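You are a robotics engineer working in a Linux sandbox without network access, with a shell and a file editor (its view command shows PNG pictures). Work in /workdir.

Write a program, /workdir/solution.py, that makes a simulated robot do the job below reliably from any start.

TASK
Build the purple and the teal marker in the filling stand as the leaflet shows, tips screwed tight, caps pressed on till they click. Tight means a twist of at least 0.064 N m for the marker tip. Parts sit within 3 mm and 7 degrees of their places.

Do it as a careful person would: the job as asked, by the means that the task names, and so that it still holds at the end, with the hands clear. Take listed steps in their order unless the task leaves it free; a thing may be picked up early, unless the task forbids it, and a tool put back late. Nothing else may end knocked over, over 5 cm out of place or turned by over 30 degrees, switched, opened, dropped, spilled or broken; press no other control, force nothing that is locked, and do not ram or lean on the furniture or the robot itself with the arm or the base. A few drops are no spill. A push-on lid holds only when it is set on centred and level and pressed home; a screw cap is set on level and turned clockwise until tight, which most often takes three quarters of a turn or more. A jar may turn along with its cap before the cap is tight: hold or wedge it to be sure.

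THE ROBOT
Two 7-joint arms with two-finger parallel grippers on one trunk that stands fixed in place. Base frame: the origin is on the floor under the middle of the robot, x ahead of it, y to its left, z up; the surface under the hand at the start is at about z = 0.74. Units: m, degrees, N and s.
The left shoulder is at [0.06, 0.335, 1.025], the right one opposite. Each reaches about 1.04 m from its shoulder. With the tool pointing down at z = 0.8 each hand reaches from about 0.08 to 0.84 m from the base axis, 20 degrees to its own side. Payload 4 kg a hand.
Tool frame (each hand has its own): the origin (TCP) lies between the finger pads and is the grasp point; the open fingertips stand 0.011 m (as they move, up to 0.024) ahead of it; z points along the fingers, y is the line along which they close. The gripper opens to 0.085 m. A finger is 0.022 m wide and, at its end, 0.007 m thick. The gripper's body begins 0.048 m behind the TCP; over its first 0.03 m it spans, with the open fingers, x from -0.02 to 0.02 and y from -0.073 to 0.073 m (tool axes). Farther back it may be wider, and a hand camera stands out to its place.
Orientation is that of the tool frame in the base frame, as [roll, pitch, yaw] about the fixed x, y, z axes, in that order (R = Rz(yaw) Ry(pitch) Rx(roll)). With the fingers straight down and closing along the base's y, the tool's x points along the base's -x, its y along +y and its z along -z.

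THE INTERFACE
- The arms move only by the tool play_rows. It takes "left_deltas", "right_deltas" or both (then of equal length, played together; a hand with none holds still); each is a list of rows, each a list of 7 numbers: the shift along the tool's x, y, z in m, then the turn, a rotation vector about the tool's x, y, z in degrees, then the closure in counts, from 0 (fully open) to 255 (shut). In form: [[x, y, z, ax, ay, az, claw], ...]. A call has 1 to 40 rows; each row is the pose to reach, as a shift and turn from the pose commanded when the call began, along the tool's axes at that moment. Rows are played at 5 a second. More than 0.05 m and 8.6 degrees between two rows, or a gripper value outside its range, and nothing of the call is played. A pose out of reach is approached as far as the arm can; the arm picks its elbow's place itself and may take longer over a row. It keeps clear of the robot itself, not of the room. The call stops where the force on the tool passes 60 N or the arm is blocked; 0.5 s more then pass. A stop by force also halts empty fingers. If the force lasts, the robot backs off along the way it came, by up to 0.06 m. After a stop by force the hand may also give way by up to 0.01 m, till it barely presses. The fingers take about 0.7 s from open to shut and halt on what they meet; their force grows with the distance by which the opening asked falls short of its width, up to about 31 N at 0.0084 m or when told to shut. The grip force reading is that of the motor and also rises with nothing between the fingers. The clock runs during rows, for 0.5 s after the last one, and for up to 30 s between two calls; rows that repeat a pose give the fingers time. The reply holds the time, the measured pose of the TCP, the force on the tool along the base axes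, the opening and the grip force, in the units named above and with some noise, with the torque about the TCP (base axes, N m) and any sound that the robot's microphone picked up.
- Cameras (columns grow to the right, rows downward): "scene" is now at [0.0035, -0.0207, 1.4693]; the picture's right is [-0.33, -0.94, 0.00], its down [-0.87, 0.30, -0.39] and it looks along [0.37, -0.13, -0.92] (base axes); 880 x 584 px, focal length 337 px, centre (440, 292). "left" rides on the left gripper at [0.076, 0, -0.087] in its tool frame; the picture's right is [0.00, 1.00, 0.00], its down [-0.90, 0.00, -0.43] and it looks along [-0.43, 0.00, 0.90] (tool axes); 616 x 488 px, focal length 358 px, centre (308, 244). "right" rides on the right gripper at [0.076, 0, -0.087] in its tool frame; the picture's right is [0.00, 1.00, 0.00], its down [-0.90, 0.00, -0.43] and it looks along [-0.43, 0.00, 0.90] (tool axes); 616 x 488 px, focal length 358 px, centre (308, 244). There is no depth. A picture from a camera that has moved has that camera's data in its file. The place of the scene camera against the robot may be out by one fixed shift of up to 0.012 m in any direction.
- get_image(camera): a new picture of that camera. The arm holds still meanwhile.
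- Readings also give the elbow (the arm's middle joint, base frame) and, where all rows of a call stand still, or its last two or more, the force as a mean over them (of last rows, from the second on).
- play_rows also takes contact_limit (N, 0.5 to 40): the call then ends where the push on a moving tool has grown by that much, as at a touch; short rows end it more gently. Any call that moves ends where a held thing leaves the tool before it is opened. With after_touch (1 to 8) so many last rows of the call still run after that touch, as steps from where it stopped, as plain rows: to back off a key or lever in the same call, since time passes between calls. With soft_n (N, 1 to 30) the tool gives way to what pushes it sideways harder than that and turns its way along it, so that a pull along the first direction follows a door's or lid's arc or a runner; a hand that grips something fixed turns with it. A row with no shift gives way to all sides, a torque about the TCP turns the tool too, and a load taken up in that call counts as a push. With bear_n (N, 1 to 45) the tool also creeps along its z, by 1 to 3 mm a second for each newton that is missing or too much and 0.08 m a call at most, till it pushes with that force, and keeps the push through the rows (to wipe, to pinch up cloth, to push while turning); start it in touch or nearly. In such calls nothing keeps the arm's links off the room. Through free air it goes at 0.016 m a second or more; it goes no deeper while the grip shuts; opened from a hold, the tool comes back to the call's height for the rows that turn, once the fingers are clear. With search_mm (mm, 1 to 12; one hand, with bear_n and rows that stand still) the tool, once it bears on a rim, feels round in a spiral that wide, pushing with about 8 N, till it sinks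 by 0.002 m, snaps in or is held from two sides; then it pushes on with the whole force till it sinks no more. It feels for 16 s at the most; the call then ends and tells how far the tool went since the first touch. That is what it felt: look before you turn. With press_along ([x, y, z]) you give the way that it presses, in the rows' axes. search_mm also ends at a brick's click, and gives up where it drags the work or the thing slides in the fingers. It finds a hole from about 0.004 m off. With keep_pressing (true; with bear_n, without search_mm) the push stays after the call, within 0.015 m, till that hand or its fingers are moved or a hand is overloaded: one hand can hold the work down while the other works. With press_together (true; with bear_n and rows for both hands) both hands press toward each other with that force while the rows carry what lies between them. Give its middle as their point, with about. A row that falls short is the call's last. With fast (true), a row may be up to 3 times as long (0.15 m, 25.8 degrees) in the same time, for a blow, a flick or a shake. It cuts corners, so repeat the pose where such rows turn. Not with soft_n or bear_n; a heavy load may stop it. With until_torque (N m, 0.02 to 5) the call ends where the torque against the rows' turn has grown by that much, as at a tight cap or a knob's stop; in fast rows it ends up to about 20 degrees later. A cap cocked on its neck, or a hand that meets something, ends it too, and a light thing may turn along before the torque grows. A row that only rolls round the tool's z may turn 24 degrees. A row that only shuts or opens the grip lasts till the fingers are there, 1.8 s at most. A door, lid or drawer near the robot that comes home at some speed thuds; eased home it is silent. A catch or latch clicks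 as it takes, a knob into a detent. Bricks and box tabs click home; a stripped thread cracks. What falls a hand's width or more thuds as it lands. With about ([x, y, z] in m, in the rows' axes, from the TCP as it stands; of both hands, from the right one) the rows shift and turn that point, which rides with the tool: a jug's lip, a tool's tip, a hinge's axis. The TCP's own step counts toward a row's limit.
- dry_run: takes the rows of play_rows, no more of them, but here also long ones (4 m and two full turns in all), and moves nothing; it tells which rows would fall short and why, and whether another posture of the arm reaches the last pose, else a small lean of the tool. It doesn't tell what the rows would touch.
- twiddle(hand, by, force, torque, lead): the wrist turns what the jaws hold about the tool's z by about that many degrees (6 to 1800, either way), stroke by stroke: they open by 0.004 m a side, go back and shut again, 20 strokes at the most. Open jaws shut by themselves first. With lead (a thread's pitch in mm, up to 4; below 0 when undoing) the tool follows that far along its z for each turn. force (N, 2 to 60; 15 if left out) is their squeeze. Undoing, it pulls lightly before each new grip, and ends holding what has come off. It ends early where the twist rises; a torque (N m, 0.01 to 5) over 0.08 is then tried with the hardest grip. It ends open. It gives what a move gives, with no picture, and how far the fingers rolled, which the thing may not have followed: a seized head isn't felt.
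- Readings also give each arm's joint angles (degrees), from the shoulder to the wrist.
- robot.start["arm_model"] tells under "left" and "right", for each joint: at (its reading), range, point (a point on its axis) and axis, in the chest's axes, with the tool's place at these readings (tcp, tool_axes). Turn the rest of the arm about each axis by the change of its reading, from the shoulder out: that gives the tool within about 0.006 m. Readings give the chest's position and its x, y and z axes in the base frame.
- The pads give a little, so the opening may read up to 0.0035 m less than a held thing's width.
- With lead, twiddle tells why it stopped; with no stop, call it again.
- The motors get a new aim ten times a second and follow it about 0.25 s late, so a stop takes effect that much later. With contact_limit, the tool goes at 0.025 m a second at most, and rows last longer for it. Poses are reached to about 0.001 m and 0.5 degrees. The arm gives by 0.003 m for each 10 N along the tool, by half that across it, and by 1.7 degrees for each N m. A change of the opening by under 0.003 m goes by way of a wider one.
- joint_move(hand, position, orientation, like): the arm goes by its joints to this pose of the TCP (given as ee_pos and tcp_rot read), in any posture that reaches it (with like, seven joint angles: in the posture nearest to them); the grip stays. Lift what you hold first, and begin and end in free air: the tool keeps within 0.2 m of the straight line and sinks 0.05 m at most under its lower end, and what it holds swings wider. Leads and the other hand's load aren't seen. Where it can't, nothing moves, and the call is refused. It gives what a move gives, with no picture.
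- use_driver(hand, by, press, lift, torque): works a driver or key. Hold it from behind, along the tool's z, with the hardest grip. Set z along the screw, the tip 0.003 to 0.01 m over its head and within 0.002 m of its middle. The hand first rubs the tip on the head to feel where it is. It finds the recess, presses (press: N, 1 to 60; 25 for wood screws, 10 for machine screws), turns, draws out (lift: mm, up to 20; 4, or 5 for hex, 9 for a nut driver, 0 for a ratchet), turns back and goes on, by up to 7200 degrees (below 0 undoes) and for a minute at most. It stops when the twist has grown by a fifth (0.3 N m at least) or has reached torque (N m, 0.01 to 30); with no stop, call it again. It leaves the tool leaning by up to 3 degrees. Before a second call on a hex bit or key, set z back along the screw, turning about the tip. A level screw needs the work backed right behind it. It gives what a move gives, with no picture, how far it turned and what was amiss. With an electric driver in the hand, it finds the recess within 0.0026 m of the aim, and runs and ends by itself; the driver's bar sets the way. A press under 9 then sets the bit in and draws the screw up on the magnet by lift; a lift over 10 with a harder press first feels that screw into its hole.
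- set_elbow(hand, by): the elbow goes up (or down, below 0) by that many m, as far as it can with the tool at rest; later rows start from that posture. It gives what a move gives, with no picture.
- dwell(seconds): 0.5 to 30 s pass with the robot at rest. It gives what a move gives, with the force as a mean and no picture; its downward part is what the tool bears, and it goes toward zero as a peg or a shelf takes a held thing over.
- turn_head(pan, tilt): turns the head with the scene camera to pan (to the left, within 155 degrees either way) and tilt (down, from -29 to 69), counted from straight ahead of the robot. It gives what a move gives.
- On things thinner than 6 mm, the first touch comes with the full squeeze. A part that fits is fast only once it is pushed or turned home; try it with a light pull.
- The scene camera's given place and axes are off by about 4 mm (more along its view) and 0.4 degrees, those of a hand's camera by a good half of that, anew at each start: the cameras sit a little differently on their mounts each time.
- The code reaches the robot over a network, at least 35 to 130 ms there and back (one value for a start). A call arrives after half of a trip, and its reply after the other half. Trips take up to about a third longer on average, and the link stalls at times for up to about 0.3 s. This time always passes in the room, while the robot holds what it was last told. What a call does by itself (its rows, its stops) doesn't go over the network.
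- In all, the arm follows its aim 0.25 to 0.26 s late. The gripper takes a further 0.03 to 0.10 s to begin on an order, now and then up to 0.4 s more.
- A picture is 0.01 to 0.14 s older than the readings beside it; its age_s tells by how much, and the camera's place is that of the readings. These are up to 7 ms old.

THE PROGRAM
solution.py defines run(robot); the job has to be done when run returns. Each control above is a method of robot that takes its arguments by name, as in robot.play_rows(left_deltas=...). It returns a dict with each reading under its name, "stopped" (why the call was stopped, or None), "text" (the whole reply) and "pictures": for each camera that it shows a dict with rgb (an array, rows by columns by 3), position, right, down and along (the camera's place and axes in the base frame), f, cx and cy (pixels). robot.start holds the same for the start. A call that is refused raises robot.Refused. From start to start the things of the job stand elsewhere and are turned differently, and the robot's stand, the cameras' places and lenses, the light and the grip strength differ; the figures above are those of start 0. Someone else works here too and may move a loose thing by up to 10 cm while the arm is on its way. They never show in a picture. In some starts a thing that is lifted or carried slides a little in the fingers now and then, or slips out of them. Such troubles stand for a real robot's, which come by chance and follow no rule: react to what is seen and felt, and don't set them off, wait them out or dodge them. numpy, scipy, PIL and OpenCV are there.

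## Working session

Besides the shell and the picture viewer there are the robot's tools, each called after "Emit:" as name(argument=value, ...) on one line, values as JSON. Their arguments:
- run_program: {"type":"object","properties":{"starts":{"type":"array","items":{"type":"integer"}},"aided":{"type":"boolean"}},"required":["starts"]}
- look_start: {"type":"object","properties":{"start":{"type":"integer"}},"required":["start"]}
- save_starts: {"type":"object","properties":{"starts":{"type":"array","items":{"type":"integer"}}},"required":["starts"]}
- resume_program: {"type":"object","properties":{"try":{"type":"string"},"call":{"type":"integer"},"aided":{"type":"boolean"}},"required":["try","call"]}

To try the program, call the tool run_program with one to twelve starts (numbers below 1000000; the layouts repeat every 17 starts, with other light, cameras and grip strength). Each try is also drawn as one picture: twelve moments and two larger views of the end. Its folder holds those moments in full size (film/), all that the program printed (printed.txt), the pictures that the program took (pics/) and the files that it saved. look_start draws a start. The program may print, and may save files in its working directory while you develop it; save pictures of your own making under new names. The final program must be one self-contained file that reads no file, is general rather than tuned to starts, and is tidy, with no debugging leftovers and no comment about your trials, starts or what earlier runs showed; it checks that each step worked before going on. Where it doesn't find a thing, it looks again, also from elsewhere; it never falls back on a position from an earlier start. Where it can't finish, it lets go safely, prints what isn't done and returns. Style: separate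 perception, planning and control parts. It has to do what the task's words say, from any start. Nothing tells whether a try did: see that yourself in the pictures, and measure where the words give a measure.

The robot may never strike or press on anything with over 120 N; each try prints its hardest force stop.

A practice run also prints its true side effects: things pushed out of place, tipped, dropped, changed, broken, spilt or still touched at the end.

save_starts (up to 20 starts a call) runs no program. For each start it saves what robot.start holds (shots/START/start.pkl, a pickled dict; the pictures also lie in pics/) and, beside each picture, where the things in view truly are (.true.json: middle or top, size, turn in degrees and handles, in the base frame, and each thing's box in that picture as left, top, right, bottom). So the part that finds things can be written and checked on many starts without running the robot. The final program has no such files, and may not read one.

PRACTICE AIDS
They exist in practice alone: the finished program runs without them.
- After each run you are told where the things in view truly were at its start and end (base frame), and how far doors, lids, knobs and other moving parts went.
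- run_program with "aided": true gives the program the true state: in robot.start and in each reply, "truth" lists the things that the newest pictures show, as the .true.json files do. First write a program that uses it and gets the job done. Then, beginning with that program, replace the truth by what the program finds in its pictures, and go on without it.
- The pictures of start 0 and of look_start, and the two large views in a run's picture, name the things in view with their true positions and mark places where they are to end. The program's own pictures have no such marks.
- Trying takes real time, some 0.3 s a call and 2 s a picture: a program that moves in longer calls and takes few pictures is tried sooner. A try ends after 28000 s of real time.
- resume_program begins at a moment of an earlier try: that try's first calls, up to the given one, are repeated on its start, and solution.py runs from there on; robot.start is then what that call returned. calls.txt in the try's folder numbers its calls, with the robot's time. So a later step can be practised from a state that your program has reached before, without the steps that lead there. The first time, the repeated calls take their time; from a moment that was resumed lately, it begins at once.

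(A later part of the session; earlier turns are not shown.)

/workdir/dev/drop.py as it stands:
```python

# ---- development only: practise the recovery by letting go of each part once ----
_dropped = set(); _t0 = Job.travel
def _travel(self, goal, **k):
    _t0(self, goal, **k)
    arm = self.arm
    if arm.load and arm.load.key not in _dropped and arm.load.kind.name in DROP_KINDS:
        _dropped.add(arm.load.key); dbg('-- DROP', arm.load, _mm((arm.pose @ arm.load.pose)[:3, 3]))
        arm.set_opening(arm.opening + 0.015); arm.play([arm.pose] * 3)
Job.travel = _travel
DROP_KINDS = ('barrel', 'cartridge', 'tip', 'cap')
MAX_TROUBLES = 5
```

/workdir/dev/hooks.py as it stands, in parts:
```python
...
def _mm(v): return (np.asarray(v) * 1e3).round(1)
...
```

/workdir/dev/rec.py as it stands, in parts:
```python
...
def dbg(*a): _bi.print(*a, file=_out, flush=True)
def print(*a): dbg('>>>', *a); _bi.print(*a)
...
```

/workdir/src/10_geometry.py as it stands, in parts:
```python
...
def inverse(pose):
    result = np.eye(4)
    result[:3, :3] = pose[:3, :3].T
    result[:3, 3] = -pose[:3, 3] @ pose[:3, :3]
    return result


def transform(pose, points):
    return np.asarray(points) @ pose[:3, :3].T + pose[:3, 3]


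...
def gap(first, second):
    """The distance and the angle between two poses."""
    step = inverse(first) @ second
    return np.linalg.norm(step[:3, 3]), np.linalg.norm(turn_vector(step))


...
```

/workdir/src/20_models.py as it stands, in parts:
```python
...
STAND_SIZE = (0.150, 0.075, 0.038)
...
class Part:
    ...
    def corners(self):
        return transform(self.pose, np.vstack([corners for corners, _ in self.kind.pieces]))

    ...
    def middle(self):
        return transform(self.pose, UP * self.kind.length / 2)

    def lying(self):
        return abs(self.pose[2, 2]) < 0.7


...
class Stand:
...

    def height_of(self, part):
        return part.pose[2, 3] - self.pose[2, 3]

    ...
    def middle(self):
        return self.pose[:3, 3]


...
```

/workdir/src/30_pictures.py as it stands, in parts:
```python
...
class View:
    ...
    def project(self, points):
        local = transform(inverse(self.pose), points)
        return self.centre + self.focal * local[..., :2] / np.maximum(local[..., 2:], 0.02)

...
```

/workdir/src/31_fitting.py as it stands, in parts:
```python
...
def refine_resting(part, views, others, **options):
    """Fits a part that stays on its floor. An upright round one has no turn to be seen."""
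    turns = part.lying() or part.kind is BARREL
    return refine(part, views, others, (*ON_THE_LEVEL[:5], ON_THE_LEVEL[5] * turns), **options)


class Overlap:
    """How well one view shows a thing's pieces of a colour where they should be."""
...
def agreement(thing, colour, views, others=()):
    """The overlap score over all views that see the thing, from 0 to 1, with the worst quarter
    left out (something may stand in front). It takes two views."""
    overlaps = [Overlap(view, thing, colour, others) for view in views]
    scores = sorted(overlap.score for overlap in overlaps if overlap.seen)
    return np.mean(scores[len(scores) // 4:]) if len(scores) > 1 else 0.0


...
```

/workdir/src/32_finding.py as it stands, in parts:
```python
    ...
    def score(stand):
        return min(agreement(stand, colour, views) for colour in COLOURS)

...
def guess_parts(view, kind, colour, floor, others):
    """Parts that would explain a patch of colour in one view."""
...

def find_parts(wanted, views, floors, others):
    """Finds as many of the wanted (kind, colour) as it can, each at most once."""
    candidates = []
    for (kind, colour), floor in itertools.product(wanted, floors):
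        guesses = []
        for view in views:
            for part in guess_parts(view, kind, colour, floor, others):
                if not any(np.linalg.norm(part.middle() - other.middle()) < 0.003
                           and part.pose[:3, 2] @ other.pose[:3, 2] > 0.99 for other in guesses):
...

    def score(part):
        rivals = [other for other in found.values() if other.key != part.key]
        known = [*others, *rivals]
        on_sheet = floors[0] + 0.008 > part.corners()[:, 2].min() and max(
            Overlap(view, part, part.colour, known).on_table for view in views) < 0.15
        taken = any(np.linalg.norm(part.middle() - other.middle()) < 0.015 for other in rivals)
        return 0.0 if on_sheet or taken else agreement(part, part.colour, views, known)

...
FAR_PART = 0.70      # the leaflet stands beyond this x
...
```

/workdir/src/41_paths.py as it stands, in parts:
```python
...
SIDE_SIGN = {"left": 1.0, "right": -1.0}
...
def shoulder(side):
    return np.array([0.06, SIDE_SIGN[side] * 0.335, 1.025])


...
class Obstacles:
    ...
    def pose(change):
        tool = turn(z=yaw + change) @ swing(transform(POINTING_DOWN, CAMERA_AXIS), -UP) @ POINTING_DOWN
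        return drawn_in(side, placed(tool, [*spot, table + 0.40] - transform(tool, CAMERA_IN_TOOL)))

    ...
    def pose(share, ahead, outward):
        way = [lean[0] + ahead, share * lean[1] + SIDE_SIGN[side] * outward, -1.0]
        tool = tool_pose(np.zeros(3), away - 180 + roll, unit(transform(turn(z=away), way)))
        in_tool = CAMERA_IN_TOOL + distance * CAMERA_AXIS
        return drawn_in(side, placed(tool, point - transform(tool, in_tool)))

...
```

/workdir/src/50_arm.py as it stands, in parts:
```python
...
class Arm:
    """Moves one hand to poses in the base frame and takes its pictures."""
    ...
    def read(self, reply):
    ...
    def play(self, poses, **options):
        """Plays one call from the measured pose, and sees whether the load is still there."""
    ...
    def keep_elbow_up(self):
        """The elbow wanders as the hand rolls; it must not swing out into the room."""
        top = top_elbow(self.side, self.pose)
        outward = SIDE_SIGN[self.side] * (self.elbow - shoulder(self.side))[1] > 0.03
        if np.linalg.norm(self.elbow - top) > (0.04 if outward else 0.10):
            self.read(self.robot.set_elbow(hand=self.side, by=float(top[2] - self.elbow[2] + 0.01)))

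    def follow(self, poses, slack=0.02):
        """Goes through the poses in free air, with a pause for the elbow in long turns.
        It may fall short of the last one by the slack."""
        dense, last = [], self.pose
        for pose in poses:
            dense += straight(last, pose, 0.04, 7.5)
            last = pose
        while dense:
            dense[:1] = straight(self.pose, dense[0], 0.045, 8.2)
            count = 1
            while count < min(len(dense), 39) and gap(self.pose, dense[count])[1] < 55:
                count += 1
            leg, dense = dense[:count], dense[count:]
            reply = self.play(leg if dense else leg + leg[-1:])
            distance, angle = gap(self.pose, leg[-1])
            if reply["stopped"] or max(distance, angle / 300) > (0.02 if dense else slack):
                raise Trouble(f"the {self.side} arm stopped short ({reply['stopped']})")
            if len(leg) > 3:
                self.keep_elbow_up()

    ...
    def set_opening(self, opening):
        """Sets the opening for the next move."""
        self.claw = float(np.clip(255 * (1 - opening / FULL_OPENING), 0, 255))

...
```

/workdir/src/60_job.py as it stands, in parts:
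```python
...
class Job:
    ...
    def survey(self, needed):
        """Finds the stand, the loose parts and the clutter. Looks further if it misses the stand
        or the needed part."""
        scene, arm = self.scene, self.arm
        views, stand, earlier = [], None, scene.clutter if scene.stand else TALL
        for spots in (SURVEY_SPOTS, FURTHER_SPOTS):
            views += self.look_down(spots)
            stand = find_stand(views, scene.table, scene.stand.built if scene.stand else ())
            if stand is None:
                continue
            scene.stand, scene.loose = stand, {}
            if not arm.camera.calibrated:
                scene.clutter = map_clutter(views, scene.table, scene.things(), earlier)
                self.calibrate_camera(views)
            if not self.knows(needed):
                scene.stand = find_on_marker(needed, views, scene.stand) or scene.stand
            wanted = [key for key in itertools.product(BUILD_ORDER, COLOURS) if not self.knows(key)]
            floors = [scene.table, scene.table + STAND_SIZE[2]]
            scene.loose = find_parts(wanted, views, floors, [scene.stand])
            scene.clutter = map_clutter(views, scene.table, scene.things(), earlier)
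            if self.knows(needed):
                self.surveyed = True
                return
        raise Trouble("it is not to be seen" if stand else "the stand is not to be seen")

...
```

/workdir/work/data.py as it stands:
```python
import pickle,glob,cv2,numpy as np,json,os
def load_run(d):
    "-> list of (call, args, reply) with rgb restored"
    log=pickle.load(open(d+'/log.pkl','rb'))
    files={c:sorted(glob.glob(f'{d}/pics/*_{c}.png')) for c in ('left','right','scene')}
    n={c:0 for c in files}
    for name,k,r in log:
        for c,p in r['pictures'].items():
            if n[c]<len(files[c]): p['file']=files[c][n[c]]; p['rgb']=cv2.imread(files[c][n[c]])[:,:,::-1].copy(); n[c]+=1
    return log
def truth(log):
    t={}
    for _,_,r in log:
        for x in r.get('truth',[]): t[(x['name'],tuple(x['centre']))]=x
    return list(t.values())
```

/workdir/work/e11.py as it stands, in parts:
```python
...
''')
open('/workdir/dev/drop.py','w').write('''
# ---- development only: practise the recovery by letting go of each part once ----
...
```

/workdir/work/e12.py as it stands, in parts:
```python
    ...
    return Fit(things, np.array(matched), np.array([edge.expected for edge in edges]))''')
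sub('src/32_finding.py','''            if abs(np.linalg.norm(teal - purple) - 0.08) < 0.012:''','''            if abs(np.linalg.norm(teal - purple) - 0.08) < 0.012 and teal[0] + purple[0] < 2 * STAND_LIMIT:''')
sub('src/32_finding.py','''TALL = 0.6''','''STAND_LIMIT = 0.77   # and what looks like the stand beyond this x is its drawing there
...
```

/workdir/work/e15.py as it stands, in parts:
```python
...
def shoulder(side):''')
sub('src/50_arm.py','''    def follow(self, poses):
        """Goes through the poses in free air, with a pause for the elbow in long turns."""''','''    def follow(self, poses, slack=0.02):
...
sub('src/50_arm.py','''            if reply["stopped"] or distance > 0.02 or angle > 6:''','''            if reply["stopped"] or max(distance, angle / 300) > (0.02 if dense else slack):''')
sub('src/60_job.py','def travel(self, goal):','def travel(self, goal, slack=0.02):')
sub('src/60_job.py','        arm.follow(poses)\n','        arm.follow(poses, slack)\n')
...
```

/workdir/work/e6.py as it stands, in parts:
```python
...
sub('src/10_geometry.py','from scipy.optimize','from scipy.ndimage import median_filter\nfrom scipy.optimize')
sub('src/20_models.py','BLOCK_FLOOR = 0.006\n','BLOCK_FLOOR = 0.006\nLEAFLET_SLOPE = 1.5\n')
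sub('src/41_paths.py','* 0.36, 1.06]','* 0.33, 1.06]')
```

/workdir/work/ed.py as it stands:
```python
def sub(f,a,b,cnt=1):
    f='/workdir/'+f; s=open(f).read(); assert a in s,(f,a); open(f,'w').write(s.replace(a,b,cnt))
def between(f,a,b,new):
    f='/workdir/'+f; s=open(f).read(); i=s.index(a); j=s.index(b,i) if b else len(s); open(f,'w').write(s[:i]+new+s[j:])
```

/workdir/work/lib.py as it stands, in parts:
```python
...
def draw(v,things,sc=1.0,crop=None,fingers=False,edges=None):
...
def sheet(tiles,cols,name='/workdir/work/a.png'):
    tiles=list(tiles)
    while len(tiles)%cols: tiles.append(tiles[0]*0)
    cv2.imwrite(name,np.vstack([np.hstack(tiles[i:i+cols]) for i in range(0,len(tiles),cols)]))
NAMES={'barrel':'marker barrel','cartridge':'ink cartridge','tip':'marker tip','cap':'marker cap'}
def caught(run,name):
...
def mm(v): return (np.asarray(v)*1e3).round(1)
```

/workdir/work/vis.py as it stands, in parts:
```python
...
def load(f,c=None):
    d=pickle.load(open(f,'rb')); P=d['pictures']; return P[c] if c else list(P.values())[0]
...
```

```bash
cd /workdir/work && cat > e16.py <<'EOF'
from ed import *
sub('src/50_arm.py','''        outward = SIDE_SIGN[self.side] * (self.elbow - shoulder(self.side))[1] > 0.03
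        if np.linalg.norm(self.elbow - top) > (0.04 if outward else 0.10):''','''        outward = SIDE_SIGN[self.side] * (self.elbow - top)[1] > 0
        if np.linalg.norm(self.elbow - top) > (0.05 if outward else 0.10):''')
sub('src/50_arm.py','''            while count < min(len(dense), 39) and gap(self.pose, dense[count])[1] < 55:''','''            while count < min(len(dense), 39) and np.all(np.less(gap(self.pose, dense[count]), (0.2, 55))):''')
between('src/32_finding.py','def find_parts(','    def score(part)','''def find_parts(wanted, views, stand):
    """Finds as many of the wanted (kind, colour) as it can, on the table or on the stand's top."""
    candidates, others = [], [stand]
    top = stand.pose[2, 3]
    for (kind, colour), floor in itertools.product(wanted, (top - STAND_SIZE[2], top)):
        guesses = []
        for view in views:
            for part in guess_parts(view, kind, colour, floor, others):
                if stand.spans(part.middle()) == (floor == top) and not any(
                        np.linalg.norm(part.middle() - other.middle()) < 0.003
                        and part.pose[:3, 2] @ other.pose[:3, 2] > 0.99 for other in guesses):
                    guesses.append(part)
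        guesses.sort(key=lambda part: -agreement(part, colour, views, others))
        candidates += [refine_resting(part, views, others, reaches=(6, 3)).thing
                       for part in guesses[:4]]

''')
sub('src/32_finding.py','on_sheet = floors[0] + 0.008 > part.corners()[:, 2].min() and max(','on_sheet = part.middle()[0] > FAR_PART and max(')
sub('src/20_models.py','''    def height_of(self, part):''','''    def spans(self, point):
        """Whether a point lies over or under the stand's top."""
        return bool(np.all(np.abs(transform(inverse(self.pose), point)[:2]) < np.divide(STAND_SIZE[:2], 2)))

    def height_of(self, part):''')
sub('src/60_job.py','''            floors = [scene.table, scene.table + STAND_SIZE[2]]
            scene.loose = find_parts(wanted, views, floors, [scene.stand])
''','''            scene.loose = find_parts(wanted, views, scene.stand)
''')
open('/workdir/dev/drop.py','w').write('''
# ---- development only: practise the recovery by letting go of each part once ----
_dropped = set(); _f1 = Arm.follow; _rng = []
def _follow(self, poses, *a, **k):
    if not _rng: _rng.append(np.random.default_rng(int(abs(self.pose[:3, 3].sum()) * 1e4) + DROP_SEED))
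    if self.load and self.load.key not in _dropped and self.load.kind.name in DROP_KINDS and _in_travel:
        _dropped.add(self.load.key); _f1(self, poses[:max(int(len(poses) * _rng[0].uniform(0.2, 0.95)), 1)])
        dbg('-- DROP', self.load, _mm((self.pose @ self.load.pose)[:3, 3]))
        self.set_opening(self.opening + 0.015); self.play([self.pose] * 3)
    _f1(self, poses, *a, **k)
Arm.follow = _follow
_in_travel = []; _t0 = Job.travel
def _travel(self, *a, **k):
    _in_travel.append(1)
    try: _t0(self, *a, **k)
    finally: _in_travel.pop()
Job.travel = _travel
DROP_KINDS = ('cartridge', 'tip', 'cap'); DROP_SEED = 0
MAX_TROUBLES = 4
''')
EOF
python e16.py; grep -n "find_parts" *.py | head -3; cd ..; work/build.sh dev/rec.py dev/hooks.py dev/drop.py
```

```text
e11.py:61:            scene.loose = find_parts(wanted, views, floors, [scene.stand])
e11.py:90:sub('dev/hooks.py',"_wrap(_G, 'find_parts', lambda r, *a: ' | '.join('%s %s%s' % (p, _mm(p.middle()), ' lying %.0f' % heading(p.pose[:3, 2]) if p.lying() else '') for p in r.values()))",
e11.py:91:"_wrap(_G, 'find_parts', lambda r, w, *a: ' | '.join('%s %s%s' % (p, _mm(p.middle()).round().astype(int), ' lying %.0f' % heading(p.pose[:3, 2]) if p.lying() else '') for p in r.values()) + ''.join(' MISSING %s %s' % (k[1], k[0].name) for k in w if k not in r))")
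2123 solution.py
```

Emit:
run_program(starts=[0,1,5,14], aided=true)

```text
start 0: the program ran to its end; ended at 998 s after 573 calls; force stops 0; side effects: none; picture: runs/020_start0/film.png
truly, at the start (base frame, m): filling stand middle [0.428, 0.077, 0.759], turned 178.0 degrees; marker barrel middle [0.472, -0.019, 0.751], turned -82.0 degrees; ink cartridge middle [0.66, -0.006, 0.79], turned -69.0 degrees; marker barrel middle [0.54, -0.123, 0.751], turned -102.0 degrees; ink cartridge middle [0.64, 0.047, 0.79], turned -69.0 degrees; marker tip middle [0.696, -0.086, 0.767], turned -105.0 degrees; marker cap middle [0.619, -0.081, 0.756], turned -79.0 degrees; marker tip middle [0.731, 0.063, 0.767], turned 117.0 degrees; marker cap middle [0.641, -0.256, 0.756], turned 163.0 degrees; communion board middle [0.55, 0.295, 0.752], turned -90.0 degrees; communion cup middle [0.68, 0.185, 0.759], turned -90.0 degrees; communion cup middle [0.675, 0.25, 0.759], turned -90.0 degrees; cartridge block middle [0.65, 0.02, 0.754], turned -69.0 degrees; communion cup middle [0.68, 0.315, 0.759], turned -90.0 degrees; communion cup middle [0.675, 0.38, 0.759], turned -90.0 degrees; brass cross middle [0.69, 0.445, 0.792], turned -90.0 degrees
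truly, at the end (base frame, m): filling stand middle [0.427, 0.076, 0.759], turned 175.0 degrees; marker barrel middle [0.467, 0.073, 0.791], turned -6.0 degrees; marker barrel middle [0.387, 0.08, 0.791], turned 175.0 degrees; ink cartridge middle [0.387, 0.08, 0.804], turned 97.0 degrees; marker tip middle [0.467, 0.073, 0.852], turned -35.0 degrees; marker cap middle [0.467, 0.073, 0.869], turned -168.0 degrees; marker tip middle [0.469, 0.166, 0.752], turned -131.0 degrees; marker cap middle [0.641, -0.256, 0.756], turned 163.0 degrees; communion board middle [0.55, 0.295, 0.752], turned -90.0 degrees; flask cap middle [0.515, 0.485, 0.748], turned 90.0 degrees
purple cartridge: it slipped out of the fingers
teal cartridge: it slipped out of the fingers
teal tip: it slipped out of the fingers
teal tip: there is no room for the hand
teal tip: there is no room for the hand
teal tip: there is no room for the hand
purple tip: it slipped out of the fingers
purple cap: it slipped out of the fingers
Not done: teal tip, teal cap.

start 1: the program ran to its end; ended at 698 s after 422 calls; force stops 0; side effects: none; picture: runs/020_start1/film.png
truly, at the start (base frame, m): filling stand middle [0.456, 0.106, 0.759], turned 5.0 degrees; marker barrel middle [0.52, -0.045, 0.751], turned -107.0 degrees; ink cartridge middle [0.652, 0.016, 0.79], turned -94.0 degrees; marker barrel middle [0.558, -0.172, 0.751], turned -127.0 degrees; ink cartridge middle [0.656, 0.072, 0.79], turned -94.0 degrees; marker tip middle [0.509, 0.013, 0.767], turned 67.0 degrees; marker cap middle [0.692, -0.092, 0.756], turned 74.0 degrees; marker tip middle [0.379, -0.078, 0.767], turned 112.0 degrees; marker cap middle [0.738, -0.05, 0.756], turned 130.0 degrees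; communion board middle [0.55, 0.295, 0.752], turned -90.0 degrees; communion cup middle [0.675, 0.25, 0.759], turned -90.0 degrees; communion cup middle [0.68, 0.315, 0.759], turned -90.0 degrees; communion cup middle [0.68, 0.185, 0.759], turned -90.0 degrees; communion cup middle [0.675, 0.38, 0.759], turned -90.0 degrees; flask cap middle [0.515, 0.485, 0.748], turned 90.0 degrees; juice flask middle [0.605, 0.485, 0.779], turned -90.0 degrees
truly, at the end (base frame, m): filling stand middle [0.456, 0.106, 0.759], turned 5.0 degrees; marker barrel middle [0.416, 0.102, 0.791], turned 5.0 degrees; ink cartridge middle [0.415, 0.102, 0.804], turned 17.0 degrees; marker barrel middle [0.496, 0.11, 0.791], turned 5.0 degrees; ink cartridge middle [0.492, 0.192, 0.77], turned -175.0 degrees; marker tip middle [0.438, 0.079, 0.805], turned 96.0 degrees; marker cap middle [0.692, -0.092, 0.756], turned 74.0 degrees; marker tip middle [0.379, -0.078, 0.767], turned 112.0 degrees; marker cap middle [0.738, -0.05, 0.756], turned 130.0 degrees; communion board middle [0.55, 0.295, 0.752], turned -90.0 degrees; flask cap middle [0.515, 0.485, 0.748], turned 90.0 degrees
purple cartridge: it slipped out of the fingers
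teal cartridge: it slipped out of the fingers
teal cartridge: there is no room for the hand
teal cartridge: it is not on its marker
teal cartridge: it is not on its marker
purple tip: it slipped out of the fingers
purple tip: it is not where it was
purple tip: it is not where it was
purple tip: it is not to be seen
Not done: teal cartridge, purple tip, teal tip, purple cap, teal cap.

start 5: the program ran to its end; ended at 1033 s after 565 calls; force stops 0; side effects: none; picture: runs/020_start5/film.png
truly, at the start (base frame, m): filling stand middle [0.53, 0.051, 0.759], turned 102.0 degrees; marker barrel middle [0.532, -0.06, 0.751], turned -94.0 degrees; ink cartridge middle [0.637, -0.026, 0.79], turned -89.0 degrees; marker barrel middle [0.637, -0.147, 0.751], turned -83.0 degrees; ink cartridge middle [0.636, 0.03, 0.79], turned -89.0 degrees; marker tip middle [0.678, 0.135, 0.767], turned -54.0 degrees; marker cap middle [0.709, -0.007, 0.756], turned 38.0 degrees; marker tip middle [0.502, -0.123, 0.767], turned -35.0 degrees; marker cap middle [0.496, -0.176, 0.756], turned 10.0 degrees; communion board middle [0.55, 0.295, 0.752], turned -90.0 degrees; cartridge block middle [0.636, 0.002, 0.754], turned -89.0 degrees; communion cup middle [0.68, 0.185, 0.759], turned -90.0 degrees; communion cup middle [0.675, 0.25, 0.759], turned -90.0 degrees; communion cup middle [0.68, 0.315, 0.759], turned -90.0 degrees; communion cup middle [0.675, 0.38, 0.759], turned -90.0 degrees; flask cap middle [0.515, 0.485, 0.748], turned 90.0 degrees
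truly, at the end (base frame, m): filling stand middle [0.529, 0.05, 0.759], turned 101.0 degrees; marker barrel middle [0.536, 0.011, 0.791], turned 11.0 degrees; ink cartridge middle [0.605, 0.026, 0.746], turned -179.0 degrees; marker barrel middle [0.522, 0.09, 0.791], turned 11.0 degrees; marker tip middle [0.678, 0.135, 0.767], turned -54.0 degrees; marker cap middle [0.709, -0.007, 0.756], turned 38.0 degrees; marker tip middle [0.522, 0.09, 0.852], turned -138.0 degrees; marker cap middle [0.522, 0.09, 0.869], turned 94.0 degrees; communion board middle [0.55, 0.295, 0.752], turned -90.0 degrees; flask cap middle [0.515, 0.485, 0.748], turned 90.0 degrees
purple cartridge: it slipped out of the fingers
purple cartridge: there is no room for the hand
purple cartridge: there is no room for the hand
purple cartridge: there is no room for the hand
teal cartridge: it slipped out of the fingers
teal tip: it slipped out of the fingers
teal cap: it slipped out of the fingers
teal cap: it is not on its marker
Not done: purple cartridge, purple tip, purple cap.

start 14: the program ran to its end; ended at 712 s after 424 calls; force stops 0; side effects: none; picture: runs/020_start14/film.png
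truly, at the start (base frame, m): filling stand middle [0.487, 0.048, 0.759], turned -24.0 degrees; marker barrel middle [0.496, -0.075, 0.751], turned -63.0 degrees; ink cartridge middle [0.682, 0.05, 0.79], turned -94.0 degrees; marker barrel middle [0.464, -0.136, 0.751], turned -83.0 degrees; ink cartridge middle [0.685, 0.106, 0.79], turned -94.0 degrees; marker tip middle [0.693, -0.096, 0.767], turned -179.0 degrees; marker cap middle [0.608, 0.012, 0.756], turned 176.0 degrees; marker tip middle [0.616, 0.098, 0.767], turned 25.0 degrees; marker cap middle [0.631, -0.214, 0.756], turned 148.0 degrees; communion board middle [0.55, 0.295, 0.752], turned -90.0 degrees; communion cup middle [0.68, 0.185, 0.759], turned -90.0 degrees; communion cup middle [0.675, 0.25, 0.759], turned -90.0 degrees; cartridge block middle [0.683, 0.078, 0.754], turned -94.0 degrees; communion cup middle [0.68, 0.315, 0.759], turned -90.0 degrees; communion cup middle [0.675, 0.38, 0.759], turned -90.0 degrees; brass cross middle [0.69, 0.445, 0.792], turned -90.0 degrees
truly, at the end (base frame, m): filling stand middle [0.486, 0.047, 0.759], turned -23.0 degrees; marker barrel middle [0.449, 0.063, 0.791], turned -115.0 degrees; ink cartridge middle [0.564, 0.068, 0.746], turned -112.0 degrees; marker barrel middle [0.523, 0.031, 0.791], turned -113.0 degrees; ink cartridge middle [0.523, 0.031, 0.804], turned -65.0 degrees; marker tip middle [0.693, -0.096, 0.767], turned -179.0 degrees; marker cap middle [0.608, 0.012, 0.756], turned 176.0 degrees; marker tip middle [0.521, 0.112, 0.752], turned -31.0 degrees; marker cap middle [0.631, -0.214, 0.756], turned 148.0 degrees; communion board middle [0.55, 0.295, 0.752], turned -90.0 degrees; flask cap middle [0.515, 0.485, 0.748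], turned 90.0 degrees
purple cartridge: it slipped out of the fingers
purple cartridge: there is no room for the hand
purple cartridge: there is no room for the hand
purple cartridge: there is no room for the hand
teal cartridge: it slipped out of the fingers
teal tip: it slipped out of the fingers
teal tip: there is no room for the hand
teal tip: there is no room for the hand
teal tip: there is no room for the hand
Not done: purple cartridge, purple tip, teal tip, purple cap, teal cap.
```

```bash
cd /workdir/work
cat > t40.py <<'EOF'
from lib import *
import sys,re
# after each drop: the clearest survey view of the dropped part
T=[]
for run in sys.argv[1:]:
    log=pickle.load(open(f'/workdir/runs/{run}/log.pkl','rb')); txt=open(f'/workdir/runs/{run}/log.txt').read()
    FP=caught(run,'find_parts')
    for m in re.finditer(r'#(\d+) [^\n]*\n-- DROP (\w+) (\w+)',txt):
        n,colour,kind=int(m[1]),m[2],m[3]
        i,a,r=next(f for f in FP if f[0]>n); V=a[1]; st=a[2]
        p=[q for q in r if q.colour==colour and q.kind.name==kind]
        if not p: print(run,n,colour,kind,'not loose'); continue
        p=p[0]; tr=[t for j in range(n+3,i+1) for t in log[j][2].get('truth',[]) or [] if t['name']==NAMES[kind]]
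        t=min(tr,key=lambda t:np.linalg.norm(np.array(t['centre'])-p.middle()))
        print(len(T),run,n,p,'est',mm(p.middle()),'lying',p.lying(),'true',t['centre'],'tilt',t['tilt'])
        v=min((v for v in V if Overlap(v,p,colour,[st]).seen),key=lambda v:np.linalg.norm(v.project(p.middle())-v.centre))
        T.append(draw(v,[p],290,crop=(v.project(p.middle()),75)))
sheet(T,5)
EOF
python t40.py 020_start0 020_start1 020_start5 020_start14
```

```text
0 020_start0 158 purple cartridge est [558.3  68.5 745.8] lying True true [0.559, 0.068, 0.746] tilt 90
1 020_start0 225 teal cartridge est [540.1  38.6 745.8] lying True true [0.541, 0.038, 0.746] tilt 90
2 020_start0 310 teal tip est [468.8 165.6 751.5] lying True true [0.469, 0.166, 0.752] tilt 90
3 020_start0 402 purple tip est [535.9 111.  751.5] lying True true [0.537, 0.111, 0.752] tilt 90
4 020_start0 508 purple cap est [ 497.4 -136.3  751.1] lying True true [0.497, -0.136, 0.752] tilt 90
5 020_start1 109 purple cartridge est [ 537.8 -150.8  745.8] lying True true [0.538, -0.151, 0.746] tilt 90
6 020_start1 178 teal cartridge est [485.4 198.  745.8] lying True true [0.492, 0.192, 0.77] tilt 90
020_start1 286 purple tip not loose
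7 020_start5 139 purple cartridge est [605.   26.4 745.5] lying True true [0.605, 0.026, 0.746] tilt 90
8 020_start5 236 teal cartridge est [420.  191.1 745.5] lying True true [0.421, 0.191, 0.746] tilt 90
9 020_start5 315 teal tip est [467.5 -44.4 751.2] lying True true [0.468, -0.044, 0.752] tilt 90
10 020_start14 156 purple cartridge est [575.9  84.6 745.4] lying True true [0.576, 0.084, 0.746] tilt 90
11 020_start14 259 teal cartridge est [620.8  52.3 745.4] lying True true [0.621, 0.052, 0.746] tilt 90
12 020_start14 352 teal tip est [506.7  88.6 751.1] lying True true [0.521, 0.112, 0.752] tilt 90
```

View /workdir/work/a.png

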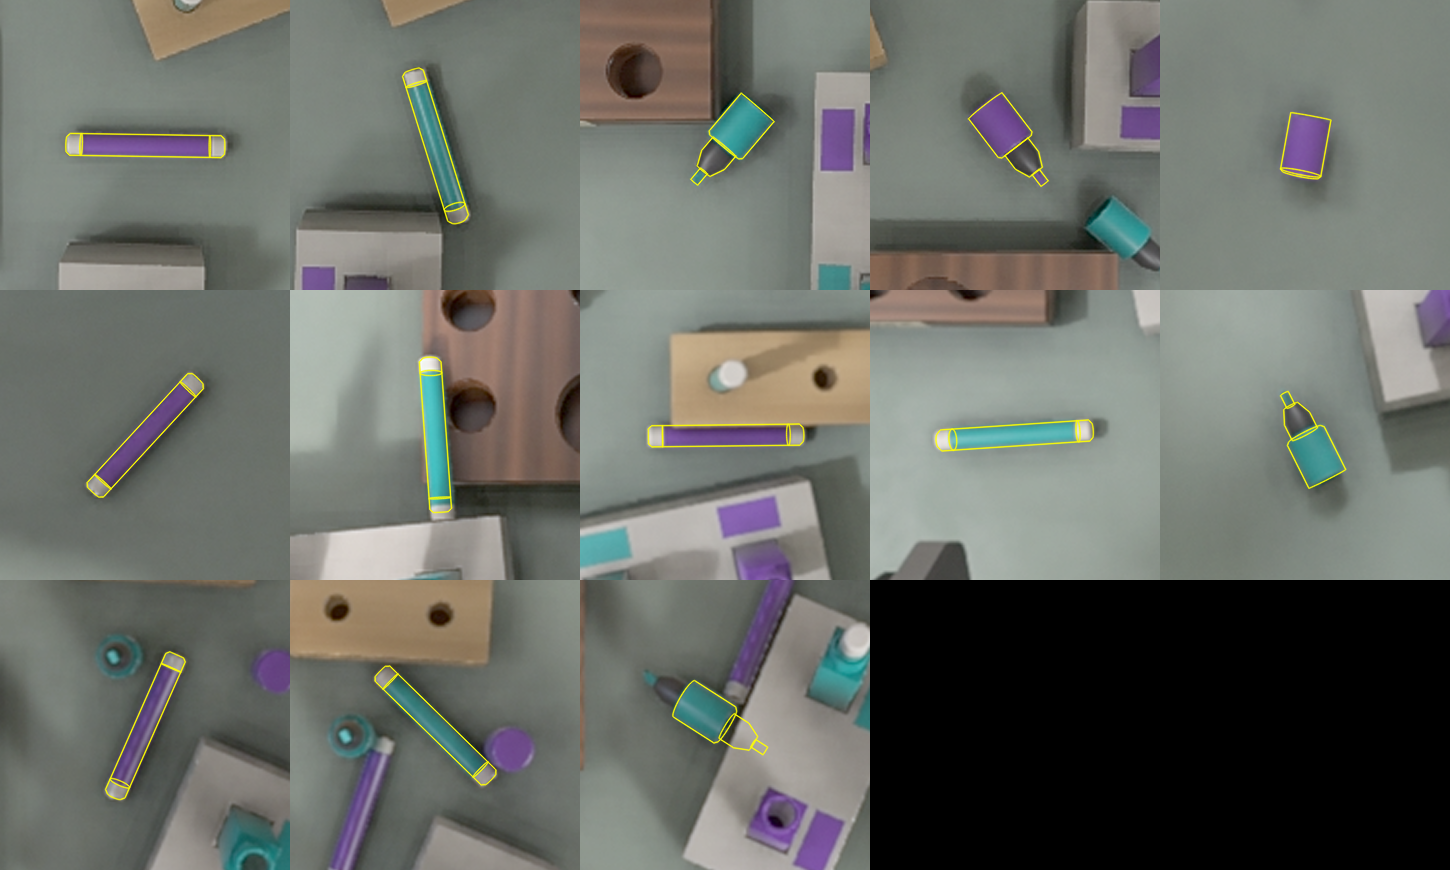

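```bash
cd /workdir; wc -l src/*.py; cat work/build.sh
```

```text
  116 src/10_geometry.py
  229 src/20_models.py
  144 src/30_pictures.py
  244 src/31_fitting.py
  172 src/32_finding.py
  153 src/33_checking.py
  220 src/41_paths.py
  185 src/42_planning.py
  142 src/50_arm.py
  393 src/60_job.py
 1998 total
#!/bin/bash
# build.sh [dev files...]: no arguments gives the final program
cd /workdir && cat src/*.py "$@" > solution.py && python -m py_compile solution.py && wc -l solution.py
```

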